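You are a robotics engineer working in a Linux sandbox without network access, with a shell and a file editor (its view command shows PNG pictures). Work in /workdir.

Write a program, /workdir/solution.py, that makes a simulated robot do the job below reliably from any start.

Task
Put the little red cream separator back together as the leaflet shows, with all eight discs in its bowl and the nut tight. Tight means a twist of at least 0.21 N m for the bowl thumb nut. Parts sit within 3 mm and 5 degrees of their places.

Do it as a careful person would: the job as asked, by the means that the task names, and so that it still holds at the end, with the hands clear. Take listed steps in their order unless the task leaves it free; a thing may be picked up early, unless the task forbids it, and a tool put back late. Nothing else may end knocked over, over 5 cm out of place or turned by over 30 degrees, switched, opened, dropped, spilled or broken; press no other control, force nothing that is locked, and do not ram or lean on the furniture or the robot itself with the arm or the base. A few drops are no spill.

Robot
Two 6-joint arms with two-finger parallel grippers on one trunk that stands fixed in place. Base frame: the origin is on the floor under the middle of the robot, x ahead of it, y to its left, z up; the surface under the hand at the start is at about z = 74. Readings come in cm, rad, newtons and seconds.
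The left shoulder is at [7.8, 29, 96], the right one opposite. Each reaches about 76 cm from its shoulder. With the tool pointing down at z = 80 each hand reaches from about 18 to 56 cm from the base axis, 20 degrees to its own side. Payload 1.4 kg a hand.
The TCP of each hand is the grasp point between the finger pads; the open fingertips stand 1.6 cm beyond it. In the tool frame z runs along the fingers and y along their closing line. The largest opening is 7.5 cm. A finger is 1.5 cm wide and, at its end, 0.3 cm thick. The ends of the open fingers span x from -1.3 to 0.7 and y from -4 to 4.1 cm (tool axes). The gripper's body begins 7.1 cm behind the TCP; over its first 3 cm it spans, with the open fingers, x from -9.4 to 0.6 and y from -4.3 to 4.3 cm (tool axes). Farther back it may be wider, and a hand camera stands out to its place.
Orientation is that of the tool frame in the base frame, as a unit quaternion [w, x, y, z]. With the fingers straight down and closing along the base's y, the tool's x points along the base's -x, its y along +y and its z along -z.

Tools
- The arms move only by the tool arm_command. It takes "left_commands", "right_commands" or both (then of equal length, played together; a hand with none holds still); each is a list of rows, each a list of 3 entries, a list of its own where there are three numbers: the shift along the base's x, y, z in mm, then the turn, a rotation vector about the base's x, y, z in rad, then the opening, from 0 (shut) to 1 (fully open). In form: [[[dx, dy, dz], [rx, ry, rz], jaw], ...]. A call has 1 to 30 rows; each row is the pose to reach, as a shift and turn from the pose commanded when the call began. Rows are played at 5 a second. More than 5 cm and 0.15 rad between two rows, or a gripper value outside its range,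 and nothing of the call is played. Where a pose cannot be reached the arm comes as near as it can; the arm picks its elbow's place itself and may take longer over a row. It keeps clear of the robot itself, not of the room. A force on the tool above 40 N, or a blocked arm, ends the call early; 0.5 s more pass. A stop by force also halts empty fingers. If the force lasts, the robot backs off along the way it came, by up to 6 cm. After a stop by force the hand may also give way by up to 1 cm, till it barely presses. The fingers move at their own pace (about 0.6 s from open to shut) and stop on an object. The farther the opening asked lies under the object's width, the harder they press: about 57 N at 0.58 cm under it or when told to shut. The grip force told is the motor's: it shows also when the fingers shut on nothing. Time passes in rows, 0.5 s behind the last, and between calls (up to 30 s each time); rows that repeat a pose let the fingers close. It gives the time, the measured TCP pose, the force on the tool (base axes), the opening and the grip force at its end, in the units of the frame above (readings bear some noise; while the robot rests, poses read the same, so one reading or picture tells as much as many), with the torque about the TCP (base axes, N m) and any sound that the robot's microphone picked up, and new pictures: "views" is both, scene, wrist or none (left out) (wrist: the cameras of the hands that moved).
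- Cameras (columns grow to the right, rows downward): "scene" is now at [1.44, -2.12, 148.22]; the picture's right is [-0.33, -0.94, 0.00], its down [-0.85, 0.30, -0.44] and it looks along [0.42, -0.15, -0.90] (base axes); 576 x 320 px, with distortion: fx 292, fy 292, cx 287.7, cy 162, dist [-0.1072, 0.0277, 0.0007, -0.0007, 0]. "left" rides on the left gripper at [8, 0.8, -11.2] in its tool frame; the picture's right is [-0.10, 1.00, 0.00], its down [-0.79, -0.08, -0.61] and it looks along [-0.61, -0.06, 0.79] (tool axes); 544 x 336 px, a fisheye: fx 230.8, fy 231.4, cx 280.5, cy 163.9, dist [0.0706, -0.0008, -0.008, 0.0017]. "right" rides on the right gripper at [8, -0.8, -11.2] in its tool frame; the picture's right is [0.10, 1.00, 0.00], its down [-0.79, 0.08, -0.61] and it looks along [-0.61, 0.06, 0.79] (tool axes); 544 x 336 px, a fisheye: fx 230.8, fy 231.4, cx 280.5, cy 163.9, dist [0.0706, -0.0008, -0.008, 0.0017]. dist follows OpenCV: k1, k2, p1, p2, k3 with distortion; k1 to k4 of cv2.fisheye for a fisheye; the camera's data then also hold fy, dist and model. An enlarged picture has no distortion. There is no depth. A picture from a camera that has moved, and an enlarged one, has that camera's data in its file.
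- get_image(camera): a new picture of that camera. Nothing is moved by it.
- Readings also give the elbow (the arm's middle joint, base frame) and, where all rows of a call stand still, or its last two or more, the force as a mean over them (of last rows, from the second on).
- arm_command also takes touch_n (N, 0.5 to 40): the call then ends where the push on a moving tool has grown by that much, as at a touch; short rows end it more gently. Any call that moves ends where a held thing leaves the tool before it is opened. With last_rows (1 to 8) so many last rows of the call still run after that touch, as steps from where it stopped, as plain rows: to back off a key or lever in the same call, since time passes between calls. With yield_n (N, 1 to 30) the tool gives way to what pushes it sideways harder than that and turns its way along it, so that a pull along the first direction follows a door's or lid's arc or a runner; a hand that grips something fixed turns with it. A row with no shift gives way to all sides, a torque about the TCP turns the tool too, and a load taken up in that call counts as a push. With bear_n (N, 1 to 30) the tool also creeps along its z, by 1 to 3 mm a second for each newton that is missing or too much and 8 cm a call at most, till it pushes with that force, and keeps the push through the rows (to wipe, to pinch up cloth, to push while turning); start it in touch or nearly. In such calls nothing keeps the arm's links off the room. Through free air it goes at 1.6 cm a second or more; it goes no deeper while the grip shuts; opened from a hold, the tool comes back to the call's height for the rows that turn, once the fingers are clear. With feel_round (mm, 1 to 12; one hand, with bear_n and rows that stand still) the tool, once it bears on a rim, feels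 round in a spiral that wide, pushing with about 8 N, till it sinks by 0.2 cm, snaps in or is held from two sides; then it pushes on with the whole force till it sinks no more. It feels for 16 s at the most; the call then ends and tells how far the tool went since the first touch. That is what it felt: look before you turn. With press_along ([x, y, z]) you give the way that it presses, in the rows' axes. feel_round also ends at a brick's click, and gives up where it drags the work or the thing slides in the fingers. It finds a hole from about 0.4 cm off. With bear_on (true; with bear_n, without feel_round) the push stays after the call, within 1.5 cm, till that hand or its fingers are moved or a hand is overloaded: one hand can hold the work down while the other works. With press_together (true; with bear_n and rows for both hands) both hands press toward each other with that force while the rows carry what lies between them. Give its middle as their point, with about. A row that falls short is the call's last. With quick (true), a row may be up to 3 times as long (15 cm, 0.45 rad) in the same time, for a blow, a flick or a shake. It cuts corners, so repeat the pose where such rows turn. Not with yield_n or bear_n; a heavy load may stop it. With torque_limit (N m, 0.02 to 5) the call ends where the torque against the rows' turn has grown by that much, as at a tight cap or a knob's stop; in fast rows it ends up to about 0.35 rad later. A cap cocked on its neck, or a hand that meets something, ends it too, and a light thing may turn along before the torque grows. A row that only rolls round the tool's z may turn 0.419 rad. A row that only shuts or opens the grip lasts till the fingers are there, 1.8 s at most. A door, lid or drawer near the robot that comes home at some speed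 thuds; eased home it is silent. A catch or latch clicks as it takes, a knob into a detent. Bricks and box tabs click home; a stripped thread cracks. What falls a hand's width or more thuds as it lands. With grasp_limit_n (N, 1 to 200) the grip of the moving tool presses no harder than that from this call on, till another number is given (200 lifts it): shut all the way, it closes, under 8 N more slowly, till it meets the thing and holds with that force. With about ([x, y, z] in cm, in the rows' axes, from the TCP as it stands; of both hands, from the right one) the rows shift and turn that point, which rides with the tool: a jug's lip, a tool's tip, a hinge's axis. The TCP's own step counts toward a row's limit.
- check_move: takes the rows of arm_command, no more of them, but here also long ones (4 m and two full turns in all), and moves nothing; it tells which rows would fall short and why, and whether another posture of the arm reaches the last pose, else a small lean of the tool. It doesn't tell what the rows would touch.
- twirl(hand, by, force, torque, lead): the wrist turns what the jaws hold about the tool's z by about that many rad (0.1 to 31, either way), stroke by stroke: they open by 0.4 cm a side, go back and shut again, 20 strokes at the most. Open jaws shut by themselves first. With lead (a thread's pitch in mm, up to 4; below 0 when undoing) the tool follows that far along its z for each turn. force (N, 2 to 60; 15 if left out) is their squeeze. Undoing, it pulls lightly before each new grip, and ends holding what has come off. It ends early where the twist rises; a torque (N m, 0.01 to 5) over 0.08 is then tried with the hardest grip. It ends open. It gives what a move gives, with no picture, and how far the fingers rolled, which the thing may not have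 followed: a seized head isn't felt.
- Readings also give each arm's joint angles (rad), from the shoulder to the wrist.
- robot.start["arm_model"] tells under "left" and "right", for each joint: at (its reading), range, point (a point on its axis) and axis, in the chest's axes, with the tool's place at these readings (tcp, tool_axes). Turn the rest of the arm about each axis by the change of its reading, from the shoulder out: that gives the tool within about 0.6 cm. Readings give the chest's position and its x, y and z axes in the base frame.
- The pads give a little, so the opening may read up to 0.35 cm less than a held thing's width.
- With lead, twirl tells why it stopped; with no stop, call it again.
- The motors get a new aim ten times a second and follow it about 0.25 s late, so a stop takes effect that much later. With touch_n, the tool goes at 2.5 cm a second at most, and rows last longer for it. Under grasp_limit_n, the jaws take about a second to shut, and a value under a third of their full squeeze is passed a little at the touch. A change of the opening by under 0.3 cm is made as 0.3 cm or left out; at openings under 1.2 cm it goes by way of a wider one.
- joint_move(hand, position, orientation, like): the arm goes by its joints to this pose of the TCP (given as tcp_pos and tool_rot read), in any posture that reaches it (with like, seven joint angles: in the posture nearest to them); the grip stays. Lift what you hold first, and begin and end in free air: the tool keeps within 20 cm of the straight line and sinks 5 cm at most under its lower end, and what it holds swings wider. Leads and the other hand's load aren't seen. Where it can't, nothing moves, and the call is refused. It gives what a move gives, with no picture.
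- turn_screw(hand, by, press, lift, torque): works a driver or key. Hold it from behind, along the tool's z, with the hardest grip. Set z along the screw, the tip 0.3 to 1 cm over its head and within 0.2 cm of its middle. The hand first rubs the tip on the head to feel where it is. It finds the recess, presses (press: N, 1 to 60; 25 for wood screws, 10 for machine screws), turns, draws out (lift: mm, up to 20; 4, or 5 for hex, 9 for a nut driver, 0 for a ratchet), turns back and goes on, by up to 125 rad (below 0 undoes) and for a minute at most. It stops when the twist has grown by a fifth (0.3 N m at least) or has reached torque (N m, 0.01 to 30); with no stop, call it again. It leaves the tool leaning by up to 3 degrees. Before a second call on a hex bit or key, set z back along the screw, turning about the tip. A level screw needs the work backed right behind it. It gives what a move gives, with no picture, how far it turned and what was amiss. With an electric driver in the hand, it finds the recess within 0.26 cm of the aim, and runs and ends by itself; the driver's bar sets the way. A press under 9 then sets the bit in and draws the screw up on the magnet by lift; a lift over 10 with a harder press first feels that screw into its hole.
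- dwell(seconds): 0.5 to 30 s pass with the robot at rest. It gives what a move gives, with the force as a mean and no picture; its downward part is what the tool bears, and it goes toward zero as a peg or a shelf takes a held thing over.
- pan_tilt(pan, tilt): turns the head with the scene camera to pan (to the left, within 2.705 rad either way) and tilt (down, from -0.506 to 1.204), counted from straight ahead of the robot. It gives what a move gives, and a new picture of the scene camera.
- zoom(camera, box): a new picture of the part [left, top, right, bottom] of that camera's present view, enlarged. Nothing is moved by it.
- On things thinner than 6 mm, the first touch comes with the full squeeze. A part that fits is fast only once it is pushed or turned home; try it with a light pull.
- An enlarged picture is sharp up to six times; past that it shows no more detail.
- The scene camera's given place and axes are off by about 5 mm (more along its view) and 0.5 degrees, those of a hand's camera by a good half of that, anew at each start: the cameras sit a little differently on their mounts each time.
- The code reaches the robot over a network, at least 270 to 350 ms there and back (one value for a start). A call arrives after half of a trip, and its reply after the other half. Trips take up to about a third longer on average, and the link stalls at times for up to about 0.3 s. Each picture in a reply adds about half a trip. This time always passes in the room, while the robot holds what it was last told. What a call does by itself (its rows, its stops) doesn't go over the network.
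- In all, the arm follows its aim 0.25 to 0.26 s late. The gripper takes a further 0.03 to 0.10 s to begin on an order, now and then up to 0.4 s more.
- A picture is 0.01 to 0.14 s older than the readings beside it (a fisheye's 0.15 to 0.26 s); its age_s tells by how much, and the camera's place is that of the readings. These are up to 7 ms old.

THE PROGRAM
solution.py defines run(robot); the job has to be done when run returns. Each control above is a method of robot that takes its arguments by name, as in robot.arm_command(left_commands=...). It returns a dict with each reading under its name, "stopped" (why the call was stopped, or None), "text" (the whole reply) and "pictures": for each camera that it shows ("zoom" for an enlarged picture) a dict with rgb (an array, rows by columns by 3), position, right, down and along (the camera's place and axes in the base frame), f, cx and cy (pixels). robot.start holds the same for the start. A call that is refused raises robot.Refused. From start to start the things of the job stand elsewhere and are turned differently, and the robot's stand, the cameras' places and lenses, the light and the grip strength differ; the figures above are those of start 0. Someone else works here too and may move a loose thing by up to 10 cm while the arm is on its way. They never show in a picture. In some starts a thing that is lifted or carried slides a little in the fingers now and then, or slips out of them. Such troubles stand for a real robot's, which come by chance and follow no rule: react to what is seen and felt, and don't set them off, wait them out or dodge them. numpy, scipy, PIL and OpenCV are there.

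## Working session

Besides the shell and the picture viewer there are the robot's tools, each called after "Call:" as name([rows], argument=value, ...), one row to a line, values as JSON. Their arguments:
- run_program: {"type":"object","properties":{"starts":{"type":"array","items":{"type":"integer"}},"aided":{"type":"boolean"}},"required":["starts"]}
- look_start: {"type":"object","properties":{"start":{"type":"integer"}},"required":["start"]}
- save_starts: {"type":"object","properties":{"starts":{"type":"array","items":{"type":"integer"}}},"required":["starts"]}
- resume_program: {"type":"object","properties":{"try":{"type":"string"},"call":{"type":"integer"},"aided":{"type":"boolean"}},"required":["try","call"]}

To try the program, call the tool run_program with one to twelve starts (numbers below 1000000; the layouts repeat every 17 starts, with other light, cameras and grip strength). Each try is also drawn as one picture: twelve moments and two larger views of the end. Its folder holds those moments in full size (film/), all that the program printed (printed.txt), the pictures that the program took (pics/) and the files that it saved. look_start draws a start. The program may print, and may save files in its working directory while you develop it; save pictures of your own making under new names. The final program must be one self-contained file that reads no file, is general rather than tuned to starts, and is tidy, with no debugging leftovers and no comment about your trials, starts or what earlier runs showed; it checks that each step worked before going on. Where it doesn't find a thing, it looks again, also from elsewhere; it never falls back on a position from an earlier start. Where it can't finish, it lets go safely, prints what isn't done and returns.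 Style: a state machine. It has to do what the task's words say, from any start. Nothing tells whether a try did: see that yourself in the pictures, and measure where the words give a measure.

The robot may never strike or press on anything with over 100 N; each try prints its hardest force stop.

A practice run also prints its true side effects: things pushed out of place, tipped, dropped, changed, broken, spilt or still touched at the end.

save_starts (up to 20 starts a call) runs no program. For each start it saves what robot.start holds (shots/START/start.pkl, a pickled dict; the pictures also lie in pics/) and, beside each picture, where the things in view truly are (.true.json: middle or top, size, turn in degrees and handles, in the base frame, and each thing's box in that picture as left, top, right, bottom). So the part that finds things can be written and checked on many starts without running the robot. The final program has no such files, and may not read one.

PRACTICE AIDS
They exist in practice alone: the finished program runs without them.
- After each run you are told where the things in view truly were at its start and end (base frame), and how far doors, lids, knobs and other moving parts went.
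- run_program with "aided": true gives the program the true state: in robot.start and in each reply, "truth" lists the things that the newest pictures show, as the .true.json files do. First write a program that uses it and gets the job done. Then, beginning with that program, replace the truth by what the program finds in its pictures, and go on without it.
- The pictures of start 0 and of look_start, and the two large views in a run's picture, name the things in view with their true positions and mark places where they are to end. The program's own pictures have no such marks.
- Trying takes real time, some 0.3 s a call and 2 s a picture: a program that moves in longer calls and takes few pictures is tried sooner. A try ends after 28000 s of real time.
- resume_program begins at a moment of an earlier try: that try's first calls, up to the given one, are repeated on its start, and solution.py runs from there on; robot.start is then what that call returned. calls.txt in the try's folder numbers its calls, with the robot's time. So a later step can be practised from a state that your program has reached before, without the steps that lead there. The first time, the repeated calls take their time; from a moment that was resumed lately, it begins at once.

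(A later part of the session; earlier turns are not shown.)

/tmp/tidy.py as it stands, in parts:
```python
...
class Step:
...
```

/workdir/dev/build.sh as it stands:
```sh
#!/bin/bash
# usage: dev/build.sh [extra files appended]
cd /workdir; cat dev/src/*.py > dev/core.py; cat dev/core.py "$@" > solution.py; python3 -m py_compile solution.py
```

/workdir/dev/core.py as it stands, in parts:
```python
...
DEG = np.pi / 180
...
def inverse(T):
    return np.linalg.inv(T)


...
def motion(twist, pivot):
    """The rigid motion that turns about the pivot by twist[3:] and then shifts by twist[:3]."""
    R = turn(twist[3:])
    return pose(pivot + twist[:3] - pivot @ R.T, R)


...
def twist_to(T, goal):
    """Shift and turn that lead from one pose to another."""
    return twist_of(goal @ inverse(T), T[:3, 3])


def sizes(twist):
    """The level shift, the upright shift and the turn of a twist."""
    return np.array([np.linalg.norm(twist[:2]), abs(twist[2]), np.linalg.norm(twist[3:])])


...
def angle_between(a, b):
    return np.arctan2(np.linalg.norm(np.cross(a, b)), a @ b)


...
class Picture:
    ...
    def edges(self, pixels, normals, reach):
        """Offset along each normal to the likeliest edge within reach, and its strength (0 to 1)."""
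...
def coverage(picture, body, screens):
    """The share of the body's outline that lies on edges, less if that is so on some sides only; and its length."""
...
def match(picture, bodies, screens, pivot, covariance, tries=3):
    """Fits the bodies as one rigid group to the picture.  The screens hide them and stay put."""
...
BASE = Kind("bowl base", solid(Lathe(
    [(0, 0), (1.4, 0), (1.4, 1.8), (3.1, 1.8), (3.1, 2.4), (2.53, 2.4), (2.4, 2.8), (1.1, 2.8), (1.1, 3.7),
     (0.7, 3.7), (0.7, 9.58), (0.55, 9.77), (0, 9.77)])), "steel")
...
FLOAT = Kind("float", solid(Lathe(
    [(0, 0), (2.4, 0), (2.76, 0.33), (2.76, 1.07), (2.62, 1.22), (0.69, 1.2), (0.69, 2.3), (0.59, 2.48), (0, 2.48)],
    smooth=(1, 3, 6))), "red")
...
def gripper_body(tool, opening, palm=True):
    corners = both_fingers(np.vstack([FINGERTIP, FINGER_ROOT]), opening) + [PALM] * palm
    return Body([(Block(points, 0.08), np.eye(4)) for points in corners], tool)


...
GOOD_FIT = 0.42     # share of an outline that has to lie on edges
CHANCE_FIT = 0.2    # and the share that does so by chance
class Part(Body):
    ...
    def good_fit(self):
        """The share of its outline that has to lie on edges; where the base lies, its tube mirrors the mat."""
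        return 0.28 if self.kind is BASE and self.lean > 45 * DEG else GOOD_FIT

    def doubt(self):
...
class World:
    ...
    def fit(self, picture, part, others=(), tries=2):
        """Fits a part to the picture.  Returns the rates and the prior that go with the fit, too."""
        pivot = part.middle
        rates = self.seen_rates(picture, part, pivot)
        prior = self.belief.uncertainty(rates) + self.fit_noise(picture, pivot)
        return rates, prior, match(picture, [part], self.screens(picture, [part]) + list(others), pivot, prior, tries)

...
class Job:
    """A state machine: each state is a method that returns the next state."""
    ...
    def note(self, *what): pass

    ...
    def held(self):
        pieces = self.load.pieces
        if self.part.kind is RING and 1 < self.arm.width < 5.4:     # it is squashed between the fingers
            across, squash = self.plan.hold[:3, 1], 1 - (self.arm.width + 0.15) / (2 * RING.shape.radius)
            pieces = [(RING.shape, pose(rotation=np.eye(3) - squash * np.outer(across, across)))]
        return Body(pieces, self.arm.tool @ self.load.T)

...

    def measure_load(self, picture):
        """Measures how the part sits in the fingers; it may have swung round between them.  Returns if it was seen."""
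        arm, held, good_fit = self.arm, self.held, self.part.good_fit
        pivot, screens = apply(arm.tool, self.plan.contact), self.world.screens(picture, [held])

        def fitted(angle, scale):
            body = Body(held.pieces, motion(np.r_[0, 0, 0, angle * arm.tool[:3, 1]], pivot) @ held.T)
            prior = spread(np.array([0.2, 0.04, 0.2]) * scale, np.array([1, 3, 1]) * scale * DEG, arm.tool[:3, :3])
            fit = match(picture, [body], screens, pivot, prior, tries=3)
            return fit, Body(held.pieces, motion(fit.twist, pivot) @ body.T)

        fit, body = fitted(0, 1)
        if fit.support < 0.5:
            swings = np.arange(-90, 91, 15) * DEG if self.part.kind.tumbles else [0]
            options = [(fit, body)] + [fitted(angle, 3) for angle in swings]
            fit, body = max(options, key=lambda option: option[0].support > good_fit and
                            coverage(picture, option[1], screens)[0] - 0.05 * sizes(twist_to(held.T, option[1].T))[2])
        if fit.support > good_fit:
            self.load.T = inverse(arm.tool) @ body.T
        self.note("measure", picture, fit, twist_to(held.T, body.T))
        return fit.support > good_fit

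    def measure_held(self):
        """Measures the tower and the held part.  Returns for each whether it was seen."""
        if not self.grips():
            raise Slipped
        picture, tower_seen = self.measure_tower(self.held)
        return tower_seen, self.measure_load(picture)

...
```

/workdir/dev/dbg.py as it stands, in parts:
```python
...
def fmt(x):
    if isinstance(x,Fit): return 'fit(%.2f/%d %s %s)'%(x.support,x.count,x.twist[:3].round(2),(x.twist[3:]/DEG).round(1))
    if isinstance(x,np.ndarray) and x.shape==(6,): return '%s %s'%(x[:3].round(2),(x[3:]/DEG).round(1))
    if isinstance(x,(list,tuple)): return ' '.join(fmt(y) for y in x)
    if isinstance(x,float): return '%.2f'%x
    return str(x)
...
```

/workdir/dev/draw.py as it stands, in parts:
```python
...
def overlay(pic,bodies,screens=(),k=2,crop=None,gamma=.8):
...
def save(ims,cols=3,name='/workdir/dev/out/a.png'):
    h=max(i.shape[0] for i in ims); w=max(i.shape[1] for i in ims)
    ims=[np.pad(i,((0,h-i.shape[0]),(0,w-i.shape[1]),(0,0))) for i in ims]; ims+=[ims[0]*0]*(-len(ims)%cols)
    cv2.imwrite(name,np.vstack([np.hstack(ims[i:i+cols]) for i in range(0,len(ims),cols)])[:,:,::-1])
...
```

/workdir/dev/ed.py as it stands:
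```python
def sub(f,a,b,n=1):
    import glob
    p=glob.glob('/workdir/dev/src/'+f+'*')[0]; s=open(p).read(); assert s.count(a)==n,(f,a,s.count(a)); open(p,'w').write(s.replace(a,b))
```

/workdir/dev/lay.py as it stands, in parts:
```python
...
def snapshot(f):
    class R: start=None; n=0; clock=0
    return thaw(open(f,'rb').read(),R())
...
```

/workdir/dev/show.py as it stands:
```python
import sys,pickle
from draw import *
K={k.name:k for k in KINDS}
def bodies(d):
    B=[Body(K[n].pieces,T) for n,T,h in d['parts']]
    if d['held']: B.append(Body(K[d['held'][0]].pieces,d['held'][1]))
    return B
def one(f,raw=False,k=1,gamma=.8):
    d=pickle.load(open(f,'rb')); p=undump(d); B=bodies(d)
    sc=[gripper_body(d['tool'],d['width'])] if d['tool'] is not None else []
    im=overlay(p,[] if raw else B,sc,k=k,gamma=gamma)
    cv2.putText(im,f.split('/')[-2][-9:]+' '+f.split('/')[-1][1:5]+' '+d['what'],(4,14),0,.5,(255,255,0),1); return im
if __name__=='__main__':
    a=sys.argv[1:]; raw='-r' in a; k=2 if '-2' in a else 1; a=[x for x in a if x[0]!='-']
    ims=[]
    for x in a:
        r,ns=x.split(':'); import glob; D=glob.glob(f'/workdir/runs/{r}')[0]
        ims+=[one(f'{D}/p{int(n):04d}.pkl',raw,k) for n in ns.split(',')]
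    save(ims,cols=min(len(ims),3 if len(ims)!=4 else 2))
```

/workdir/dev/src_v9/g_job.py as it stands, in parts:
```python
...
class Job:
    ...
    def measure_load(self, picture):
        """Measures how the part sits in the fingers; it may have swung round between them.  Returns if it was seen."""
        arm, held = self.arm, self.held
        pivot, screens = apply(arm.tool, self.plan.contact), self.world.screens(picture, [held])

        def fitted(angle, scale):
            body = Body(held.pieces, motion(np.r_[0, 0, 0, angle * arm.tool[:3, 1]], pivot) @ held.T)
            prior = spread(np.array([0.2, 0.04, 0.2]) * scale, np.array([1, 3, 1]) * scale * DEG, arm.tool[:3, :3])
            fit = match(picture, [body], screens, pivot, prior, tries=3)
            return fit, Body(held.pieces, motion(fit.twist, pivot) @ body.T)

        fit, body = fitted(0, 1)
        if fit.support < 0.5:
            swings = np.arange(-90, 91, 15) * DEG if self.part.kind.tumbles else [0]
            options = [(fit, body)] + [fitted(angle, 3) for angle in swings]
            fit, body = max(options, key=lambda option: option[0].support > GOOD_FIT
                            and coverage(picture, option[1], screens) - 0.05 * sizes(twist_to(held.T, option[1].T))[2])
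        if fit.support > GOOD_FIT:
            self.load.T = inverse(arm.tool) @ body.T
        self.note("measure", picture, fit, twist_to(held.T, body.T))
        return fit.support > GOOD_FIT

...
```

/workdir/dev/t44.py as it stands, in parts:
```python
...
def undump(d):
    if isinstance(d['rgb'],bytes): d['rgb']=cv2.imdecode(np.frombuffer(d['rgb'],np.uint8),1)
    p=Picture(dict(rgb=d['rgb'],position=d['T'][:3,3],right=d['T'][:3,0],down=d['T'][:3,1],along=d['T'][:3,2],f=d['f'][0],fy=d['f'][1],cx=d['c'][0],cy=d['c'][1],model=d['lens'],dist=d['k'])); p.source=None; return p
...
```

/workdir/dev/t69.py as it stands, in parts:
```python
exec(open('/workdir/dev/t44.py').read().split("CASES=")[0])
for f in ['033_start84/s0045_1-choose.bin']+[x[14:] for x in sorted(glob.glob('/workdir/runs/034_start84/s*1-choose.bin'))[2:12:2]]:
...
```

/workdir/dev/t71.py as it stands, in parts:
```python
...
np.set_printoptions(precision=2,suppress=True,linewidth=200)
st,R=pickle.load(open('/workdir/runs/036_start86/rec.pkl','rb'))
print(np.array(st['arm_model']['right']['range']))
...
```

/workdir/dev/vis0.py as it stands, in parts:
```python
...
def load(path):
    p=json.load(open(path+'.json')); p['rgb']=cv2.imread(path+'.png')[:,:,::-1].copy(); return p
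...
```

```bash
cd /workdir/dev; cat > t73.py <<'E'
import re,glob,collections,numpy as np
D=collections.defaultdict(list)
for run in sorted(glob.glob('/workdir/runs/03[26]_start*')+glob.glob('/workdir/runs/029_start*')):
    kind=None
    for l in open(run+'/log.txt'):
        m=re.match(r'== step (\d+) (.*?) (left|right)',l)
        if m: kind=m.group(2)
        m=re.match(r'\s*\[(\d+) \d+s\] (approach|measure|tower|hover) ',l)
        if m and 'fit(' in l:
            s=max(map(float,re.findall(r'fit\(([\d.]+)/',l))); D[m.group(2),kind].append((s,run[-11:].replace('start','').lstrip('/'),m.group(1)))
        m=re.match(r'\s*\[(\d+) \d+s\] verify ([\d.]+) ',l)
        if m: D['verify',kind].append((float(m.group(2)),run[-11:].replace('start','').lstrip('/'),m.group(1)))
for k in sorted(D,key=str):
    v=sorted(D[k]); print(k,len(v),'med %.2f'%np.median([x[0] for x in v]),' '.join('%.2f(%s:%s)'%x for x in v[:5] if x[0]<.52))
E
python3 t73.py
```

```text
('approach', 'bowl base') 37 med 0.66 0.06(032_74:15)
('approach', 'bowl hood') 42 med 0.72 
('approach', 'bowl ring') 44 med 0.69 
('approach', 'cone disc') 287 med 0.64 0.29(029_37:153) 0.29(029_48:286) 0.38(029_37:147) 0.44(029_37:221) 0.45(029_50:188)
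('approach', 'cream spout') 32 med 0.82 
('approach', 'dividing disc') 42 med 0.75 
('approach', 'float chamber') 32 med 0.69 
('approach', 'float') 35 med 0.54 0.00(029_36:480) 0.01(029_36:475) 0.43(036_94:457) 0.45(036_86:564) 0.46(029_36:460)
('approach', 'plug') 30 med 0.84 
('approach', 'skim milk spout') 34 med 0.78 0.13(036_86:497)
('approach', 'tank') 38 med 0.73 0.06(36_100:459) 0.38(029_35:529) 0.39(029_35:533) 0.40(029_35:559) 0.43(036_99:519)
('approach', 'thumb nut') 51 med 0.72 0.44(032_75:342)
('hover', 'thumb nut') 71 med 0.76 0.33(036_86:248) 0.41(032_69:249)
('measure', 'bowl base') 73 med 0.60 0.48(036_85:21) 0.48(036_85:23) 0.51(036_86:21) 0.51(036_97:24)
('measure', 'bowl hood') 66 med 0.68 0.50(029_42:220)
('measure', 'bowl ring') 79 med 0.71 0.43(032_77:57) 0.47(029_48:87)
('measure', 'cone disc') 577 med 0.58 0.18(029_48:275) 0.31(029_48:277) 0.34(029_48:177) 0.41(029_50:197) 0.43(029_37:74)
('measure', 'cream spout') 63 med 0.75 
('measure', 'dividing disc') 82 med 0.55 0.41(032_76:198) 0.44(029_37:331) 0.44(029_45:224) 0.45(029_37:349) 0.45(029_37:369)
('measure', 'float chamber') 62 med 0.64 
('measure', 'float') 66 med 0.58 0.49(036_86:574) 0.49(036_92:492) 0.50(032_76:496) 0.50(032_81:405) 0.51(036_86:578)
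('measure', 'plug') 60 med 0.78 
('measure', 'skim milk spout') 64 med 0.73 0.51(032_79:398)
('measure', 'tank') 92 med 0.68 0.17(36_101:588) 0.18(36_101:586) 0.51(036_92:507)
('measure', 'thumb nut') 73 med 0.62 0.43(032_75:350) 0.49(029_36:298) 0.51(032_72:285) 0.51(032_76:242)
('tower', 'bowl base') 109 med 0.70 0.49(036_86:21)
('tower', 'bowl hood') 98 med 0.78 
('tower', 'bowl ring') 129 med 0.72 
('tower', 'cone disc') 859 med 0.75 0.02(029_38:113) 0.03(029_38:115)
('tower', 'cream spout') 94 med 0.70 
('tower', 'dividing disc') 133 med 0.76 
('tower', 'float chamber') 93 med 0.74 
('tower', 'float') 97 med 0.68 0.07(029_35:517)
('tower', 'plug') 91 med 0.76 
('tower', 'skim milk spout') 95 med 0.69 
('tower', 'tank') 124 med 0.56 0.00(029_35:586) 0.00(029_38:493) 0.00(029_41:329) 0.00(029_42:470) 0.00(029_43:480)
('tower', 'thumb nut') 271 med 0.79 0.00(032_69:335) 0.00(032_69:387) 0.00(032_69:439) 0.00(032_69:447) 0.20(032_69:263)
('verify', 'bowl base') 36 med 0.61 0.48(036_85:31) 0.51(036_92:33)
('verify', 'bowl hood') 32 med 0.78 
('verify', 'bowl ring') 47 med 0.72 
('verify', 'cone disc') 278 med 0.74 0.45(032_82:187) 0.46(029_50:185) 0.47(029_50:206) 0.47(032_76:184) 0.50(029_47:182)
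('verify', 'cream spout') 31 med 0.80 
('verify', 'dividing disc') 51 med 0.52 0.41(036_92:199) 0.43(036_94:208) 0.44(029_37:279) 0.44(029_37:294) 0.44(029_37:296)
('verify', 'float chamber') 31 med 0.65 
('verify', 'float') 31 med 0.59 0.47(036_89:468) 0.49(036_85:435) 0.50(036_94:470) 0.51(032_81:411)
('verify', 'plug') 30 med 0.55 0.41(036_89:504) 0.42(029_35:607) 0.44(032_84:673) 0.44(036_92:534) 0.47(029_47:477)
('verify', 'skim milk spout') 31 med 0.82 
('verify', 'tank') 32 med 0.74 0.43(032_69:602)
('verify', 'thumb nut') 194 med 0.66 0.51(032_81:279)
```

```bash
cd /workdir; cp dev/core.py /tmp/core_old.py; grep -n "def evenly" -A10 dev/src/b_vision.py; head -12 dev/t44.py; cat > /tmp/e3.py <<'E'
exec(open('/workdir/dev/ed.py').read())
sub('e','''        """The share of its outline that has to lie on edges; where the base lies, its tube mirrors the mat."""
        return 0.28 if self.kind is BASE and self.lean > 45 * DEG else GOOD_FIT
''','''        """The share of its outline that has to lie on edges."""
        if self.kind is BASE and self.lean > 45 * DEG:      # its tube mirrors the mat
            return 0.28
        return 0.36 if self.kind is FLOAT else GOOD_FIT     # the float's inner edges are red on red
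''')
sub('g','''        arm, held, good_fit = self.arm, self.held, self.part.good_fit
''','''        arm, held = self.arm, self.held
''')
sub('g','''        fit, body = fitted(0, 1)
        if fit.support < 0.5:
            swings = np.arange(-90, 91, 15) * DEG if self.part.kind.tumbles else [0]
            options = [(fit, body)] + [fitted(angle, 3) for angle in swings]
            fit, body = max(options, key=lambda option: option[0].support > good_fit and
                            coverage(picture, option[1], screens)[0] - 0.05 * sizes(twist_to(held.T, option[1].T))[2])
        if fit.support > good_fit:
            self.load.T = inverse(arm.tool) @ body.T
        self.note("measure", picture, fit, twist_to(held.T, body.T))
        return fit.support > good_fit
''','''        def worth(fit, body):
            """The length of edges that the pose explains, if enough; near the expected pose less will do."""
            change = sizes(twist_to(held.T, body.T))
            if fit.support < (0.33 if np.all(change < (0.25, 0.25, 12 * DEG)) else self.part.good_fit):
                return 0.0
            share, length = coverage(picture, body, screens)
            return max(share - CHANCE_FIT, 0.01) * length * (1 - 0.15 * change[2])

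        options = [fitted(0, 1)]
        if options[0][0].support < 0.5:
            swings = np.arange(-90, 91, 15) * DEG if self.part.kind.tumbles else [0]
            options += [fitted(angle, 3) for angle in swings]
        fit, body = max(options, key=lambda option: worth(*option))
        seen = worth(fit, body) > 0
        if seen:
            self.load.T = inverse(arm.tool) @ body.T
        self.note("measure", picture, fit, twist_to(held.T, body.T))
        return seen
''')
E
python3 /tmp/e3.py; dev/build.sh dev/dbg.py
```

```text
124:def evenly(picture, points, tangents, count):
125-    """Pixels and normals of about so many outline points; where they crowd in the picture, they count once."""
126-    pixels, normals = picture.trace(points, tangents)
127-    cell = max(np.ptp(pixels, axis=0).max() / 30, 2.5)
128-    single = np.sort(np.unique((pixels // cell) @ [1, 4096], return_index=True)[1])
129-    single = single[::max(1, len(single) // count)]
130-    return pixels[single], normals[single]
131-
132-
133-def coverage(picture, body, screens):
134-    """The share of the body's outline that lies on edges, less if that is so on some sides only; and its length."""
# any-pose search trial
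import time
exec(open('/workdir/dev/lay.py').read())
from draw import overlay,save
import draw
def undump(d):
    if isinstance(d['rgb'],bytes): d['rgb']=cv2.imdecode(np.frombuffer(d['rgb'],np.uint8),1)
    p=Picture(dict(rgb=d['rgb'],position=d['T'][:3,3],right=d['T'][:3,0],down=d['T'][:3,1],along=d['T'][:3,2],f=d['f'][0],fy=d['f'][1],cx=d['c'][0],cy=d['c'][1],model=d['lens'],dist=d['k'])); p.source=None; return p
def truths(d):
    t=d.get('truth') or []; return sum([v if isinstance(v,list) else [v] for v in t.values()],[]) if isinstance(t,dict) else t
def case(run,n,kind):
    d=pickle.load(open(f'/workdir/runs/{run}/p{n:04d}.pkl','rb')); p=undump(d)
```

```bash
cd /workdir/dev; cat > t74.py <<'E'
# measure_load on logged pictures, from true and from swung priors: old against new
import sys
exec(open('/workdir/dev/t44.py').read().split("CASES=")[0])
src=open('/tmp/core_old.py').read(); a=src.index('    def measure_load'); b=src.index('    def measure_held')
import textwrap; exec(textwrap.dedent(src[a:b]).replace('def measure_load','def old_load'))
def trial(run,n,swings):
    d=pickle.load(open(f'/workdir/runs/{run}/p{n:04d}.pkl','rb')); p=undump(d)
    f=[f for f in sorted(glob.glob(f'/workdir/runs/{run}/s*-a[il][mi]*.bin')) if int(f.split('/')[-1][1:5])<n][-1]
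    job=snapshot(f); a=job.arm; p.source=a; a.width=d['width']; a.calibration.true_poses=lambda q,dr:d['tool'][None]
    job.note=lambda *x:None; true=inverse(d['tool'])@d['held'][1]
    if (run,n)==('036_start92',476): true=job.load.T.copy()
    out=[]
    for sw in swings:
        for fn in (old_load,Job.measure_load):
            job.load.T=motion(np.r_[0,0,0,0,sw*DEG,0],job.plan.contact)@true
            r=fn(job,p); e=angle_between(job.load.T[:3,2],true[:3,2])/DEG; out.append('%s%3.0f'%('+' if r else '-',e))
        out.append('|')
    print(run,n,job.part.kind.name[:12].ljust(12),' '.join(out),flush=True)
C=[('036_start92',n) for n in (476,474,492,73,77,90,107,144,161)]+[('036_start86',574),('036_start86',195),('036_start85',72),('036_start85',21),('036_start85',245),('036_start95',80),('036_start95',113),('036_start94',200),('036_start100',448),('036_start101',586),('036_start101',632),('036_start88',314),('036_start88',292),('036_start88',38),('036_start99',162)]
for run,n in C[int(sys.argv[1])::2]: trial(run,n,(0,-35,35,-65))
E
(OMP_NUM_THREADS=1 python3 t74.py 0 > /tmp/a0 2>&1 &  OMP_NUM_THREADS=1 python3 t74.py 1 > /tmp/a1 2>&1; wait); cat /tmp/a0 /tmp/a1
```

```text
036_start92 476 float        + 80 +  0 | +  1 +  1 | +  1 +  1 | +  1 +  1 |
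036_start92 492 float        +  0 +  0 | +  1 +  3 | +  2 +  2 | +  1 +  3 |
036_start92 77 cone disc    +  0 +  0 | +  0 +  0 | +  0 +  0 | +  0 +  0 |
036_start92 107 cone disc    +  0 +  0 | +  0 +  0 | +  0 +  0 | +  0 +  0 |
036_start92 161 cone disc    +  0 +  0 | +  0 +  0 | +  0 +  0 | +  0 +  0 |
036_start86 195 dividing dis +  0 +  0 | +  0 +  0 | +  0 +  0 | +  0 +  0 |
036_start85 21 bowl base    +  0 +  0 | +  0 +  0 | +  0 +  0 | +  0 +  0 |
036_start95 80 cone disc    +  0 +  0 | +  0 +  0 | +  0 +  0 | +  0 +  0 |
036_start94 200 dividing dis +  0 +  0 | +  0 +  0 | +  0 +  0 | +  0 +  0 |
036_start101 586 tank         -  0 -  0 | - 35 - 35 | - 35 - 35 | - 65 - 65 |
036_start88 314 bowl hood    +  0 +  0 | +  0 +  0 | +  0 +  0 | +  0 +  0 |
036_start88 38 bowl ring    +  0 +  0 | +  1 +  0 | +  0 +  0 | +  1 +  0 |
036_start92 474 float        +  0 +  0 | +  0 +  0 | +  0 +  0 | +  0 +  0 |
036_start92 73 cone disc    +  0 +  0 | +  0 +  0 | +  0 +  0 | +  0 +  0 |
036_start92 90 cone disc    +  0 +  0 | +  0 +  0 | +  0 +  0 | +  0 +  0 |
036_start92 144 cone disc    +  0 +  0 | +  0 +  0 | +  0 +  0 | +  0 +  0 |
036_start86 574 float        +  0 +  0 | +  0 +  0 | +  0 +  0 | +  0 +  0 |
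036_start85 72 cone disc    +  0 +  0 | +  0 +  0 | +  0 +  0 | +  0 +  0 |
036_start85 245 thumb nut    +  0 +  0 | +  0 +  0 | +  0 +  0 | +  0 +  0 |
036_start95 113 cone disc    +  0 +  0 | +  0 +  0 | +  0 +  0 | +  0 +  0 |
036_start100 448 float        +  0 +  0 | +  0 +  0 | +  0 +  0 | +  0 +  0 |
036_start101 632 plug         +  0 +  0 | +  0 +  0 | +  0 +  0 | +  0 +  0 |
036_start88 292 dividing dis +  1 +  1 | +  2 +  2 | +  2 +  2 | +  2 +  2 |
036_start99 162 cone disc    +  0 +  0 | +  0 +  0 | +  0 +  0 | +  0 +  0 |
```

```bash
cd /workdir/dev; python3 show.py 036_start101:578,586,598 036_start101:608 2>&1 | tail -3
```

```text
(no output)
```

View /workdir/dev/out/a.png

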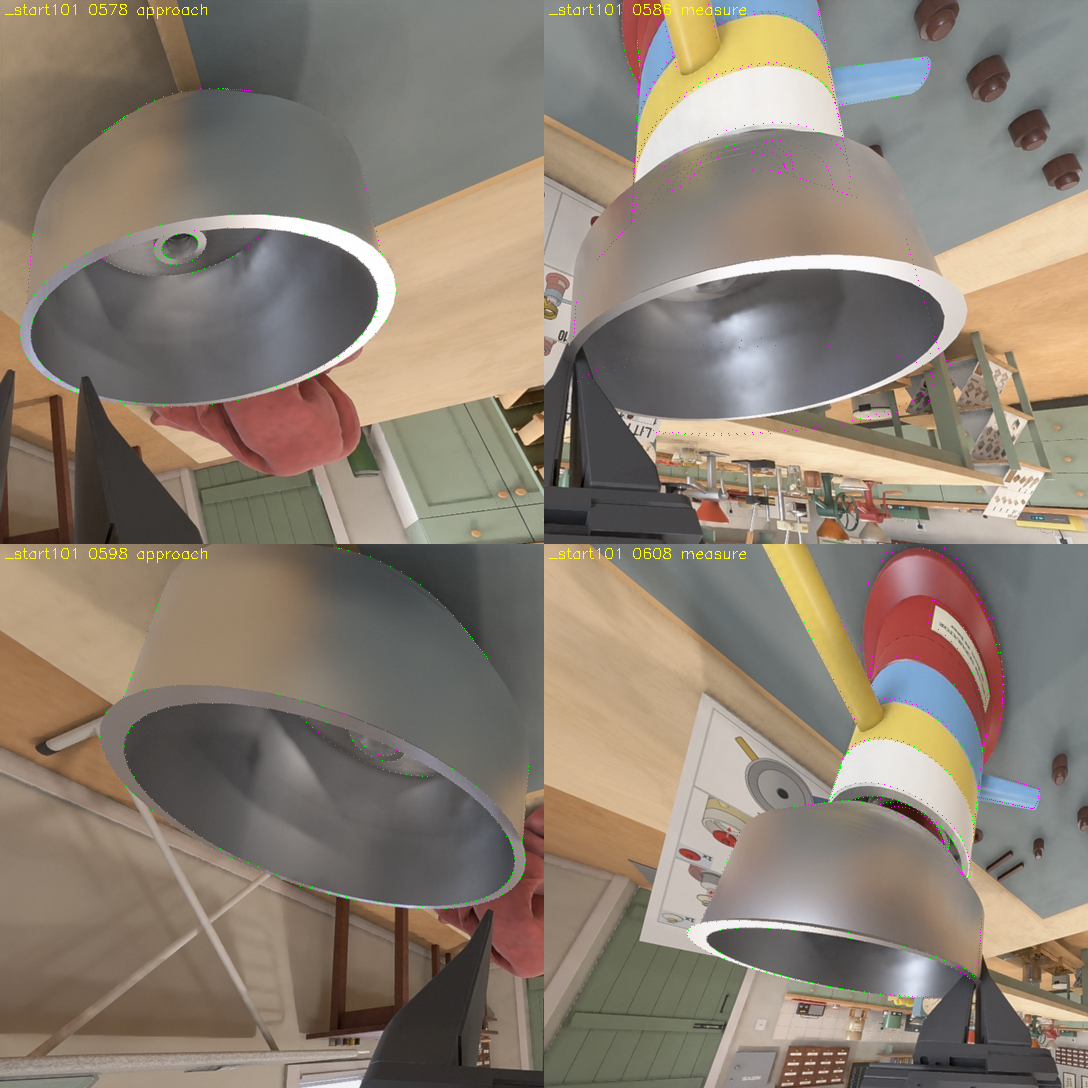

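```bash
cd /workdir; cat > /tmp/e4.py <<'E'
exec(open('/workdir/dev/ed.py').read())
sub('g','''            swings = np.arange(-90, 91, 15) * DEG if self.part.kind.tumbles else [0]
''','''            swings = np.linspace(-1, 1, 13) * (90 if self.part.kind.tumbles else 36) * DEG
''')
E
python3 /tmp/e4.py; dev/build.sh dev/dbg.py; cd dev; sed -e '/^C=/,$d' t74.py > t75.py; cat >> t75.py <<'E'
for run,n in (('036_start101',586),('036_start101',588),('036_start101',608),('036_start92',507),('036_start86',513),('032_start79',398)):
    t=time.process_time(); trial(run,n,(0,-15,20)); print(time.process_time()-t)
E
OMP_NUM_THREADS=1 python3 t75.py
```

```text
036_start101 586 tank         -  0 +  4 | - 15 - 15 | - 20 +  4 |
9.475698344
036_start101 588 tank         -  0 +  4 | - 15 +  4 | - 20 +  4 |
8.238158192
036_start101 608 tank         +  0 +  0 | +  0 +  0 | +  0 +  0 |
4.881519391000001
036_start92 507 tank         +  0 +  0 | +  0 +  0 | - 20 +  0 |
4.933739461999998
036_start86 513 skim milk sp +  0 +  0 | +  0 +  0 | +  0 +  0 |
5.371675343
032_start79 398 skim milk sp +  1 +  1 | +  4 +  4 | +  1 +  4 |
2.355268455000001
```

```bash
cd /workdir/dev; sed -e '/^C=/,$d' t74.py > t76.py; cat >> t76.py <<'E'
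ims=[]
for run,n in (('036_start101',586),('036_start101',588)):
    d=pickle.load(open(f'/workdir/runs/{run}/p{n:04d}.pkl','rb')); p=undump(d)
    f=[f for f in sorted(glob.glob(f'/workdir/runs/{run}/s*-a[il][mi]*.bin')) if int(f.split('/')[-1][1:5])<n][-1]
    job=snapshot(f); a=job.arm; p.source=a; a.width=d['width']; a.calibration.true_poses=lambda q,dr:d['tool'][None]
    job.note=lambda *x:print(fmt([y for y in x if not isinstance(y,Picture)])); T0=job.load.T.copy(); job.measure_load(p); print(fmt(twist_to(T0,job.load.T)))
    ims.append(overlay(p,[job.held],[gripper_body(d['tool'],d['width'])]))
save(ims,cols=2)
E
python3 t76.py
```

```text
measure fit(0.69/289 [-0.32 -0.36 -1.17] [-3.1  7.3  2.4]) [-0.12 -0.31 -1.19] [ 1.2 -3.9  2.9]
[ 0.87 -0.21  0.86] [-1.5 -4.2 -2.3]
measure fit(0.71/290 [-0.25 -0.34 -1.16] [-1.4  1.7  3.4]) [-0.1  -0.38 -1.23] [ 0.8 -3.9  3.6]
[ 0.9  -0.27  0.89] [-1.6 -4.1 -3.2]
```

View /workdir/dev/out/a.png

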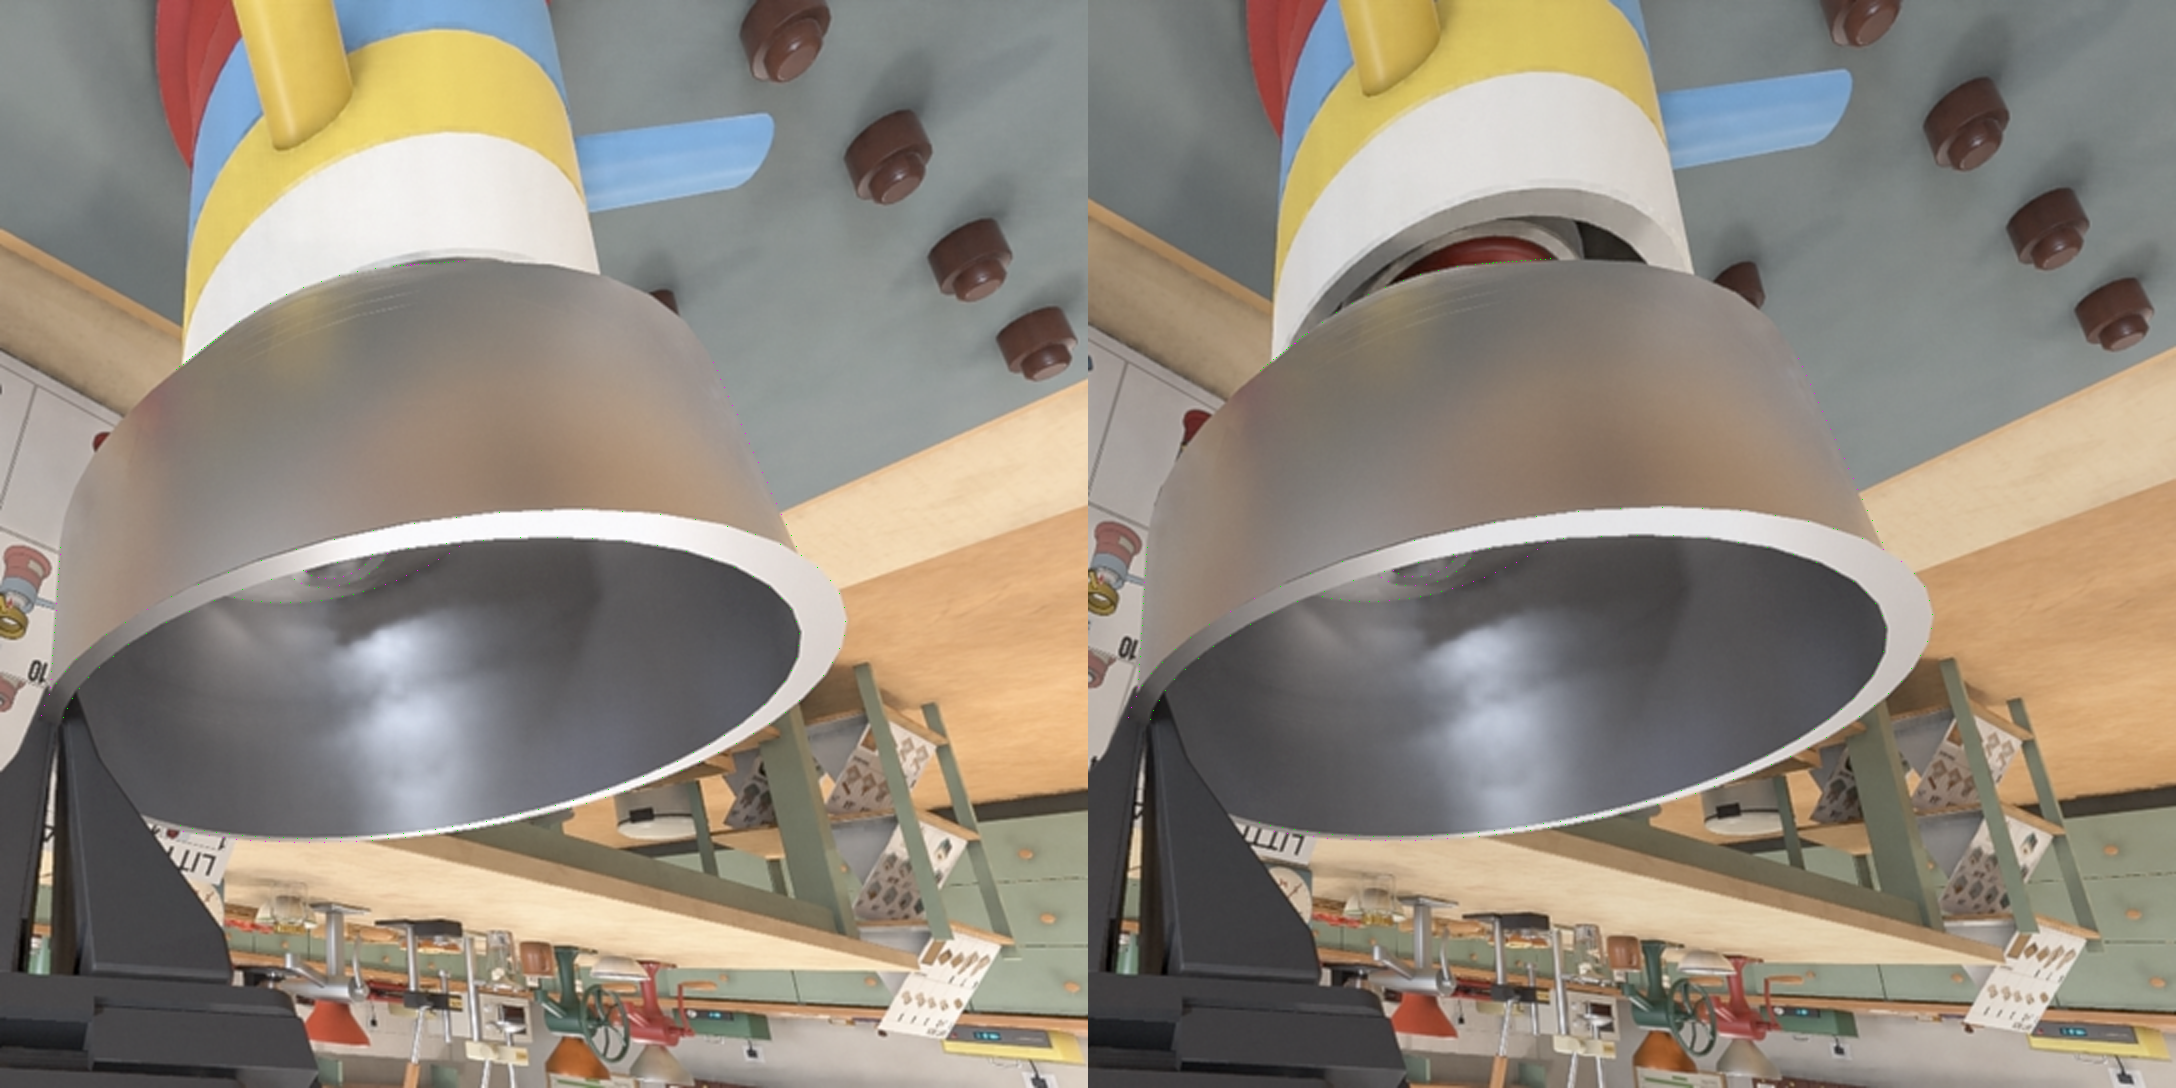

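```bash
cd /workdir
cp -r dev/src dev/src_v13; dev/build.sh dev/dbg.py; cd dev; (OMP_NUM_THREADS=1 python3 mock.py 1 4 16 7 2>&1 | cut -c1-60); OMP_NUM_THREADS=1 timeout 200 python3 fault.py 1 2 3 4 2>&1 | tail -8 | cut -c1-200; cd ..; dev/build.sh dev/dbg.py
```

```text
1 ok clock 1017 calls 456 pics 83 cpu 15 MARGIN -0.02 [185 3
4 ok clock 957 calls 402 pics 84 cpu 17 MARGIN -0.02 MARGIN 
16 ok clock 1075 calls 472 pics 84 cpu 16 MARGIN -0.02 MARGI
7 ok clock 944 calls 402 pics 84 cpu 16 == bowl hood left co
1 fail 148 ['back_off', 'brace', 'inspect', 'look_around', 'look_closely', 'look_elsewhere', 'reach_nut', 'recover', 'screw', 'tighten', 'unscrew']
2 fail 114 ['back_off', 'brace', 'put_back', 'reach_nut', 'recover', 'screw', 'tighten', 'unscrew']
Stopped: the thumb nut jams on the thread.  Not done: thumb nut, skim milk spout
Stopped: the thumb nut jams on the thread.  Not done: thumb nut, skim milk spout
3 fail 144 ['back_off', 'brace', 'reach_nut', 'recover', 'screw', 'tighten', 'unscrew']
4 fail 132 ['back_off', 'brace', 'inspect', 'look_around', 'look_elsewhere', 'put_back', 'reach_nut', 'recover', 'screw', 'tighten', 'unscrew']
```

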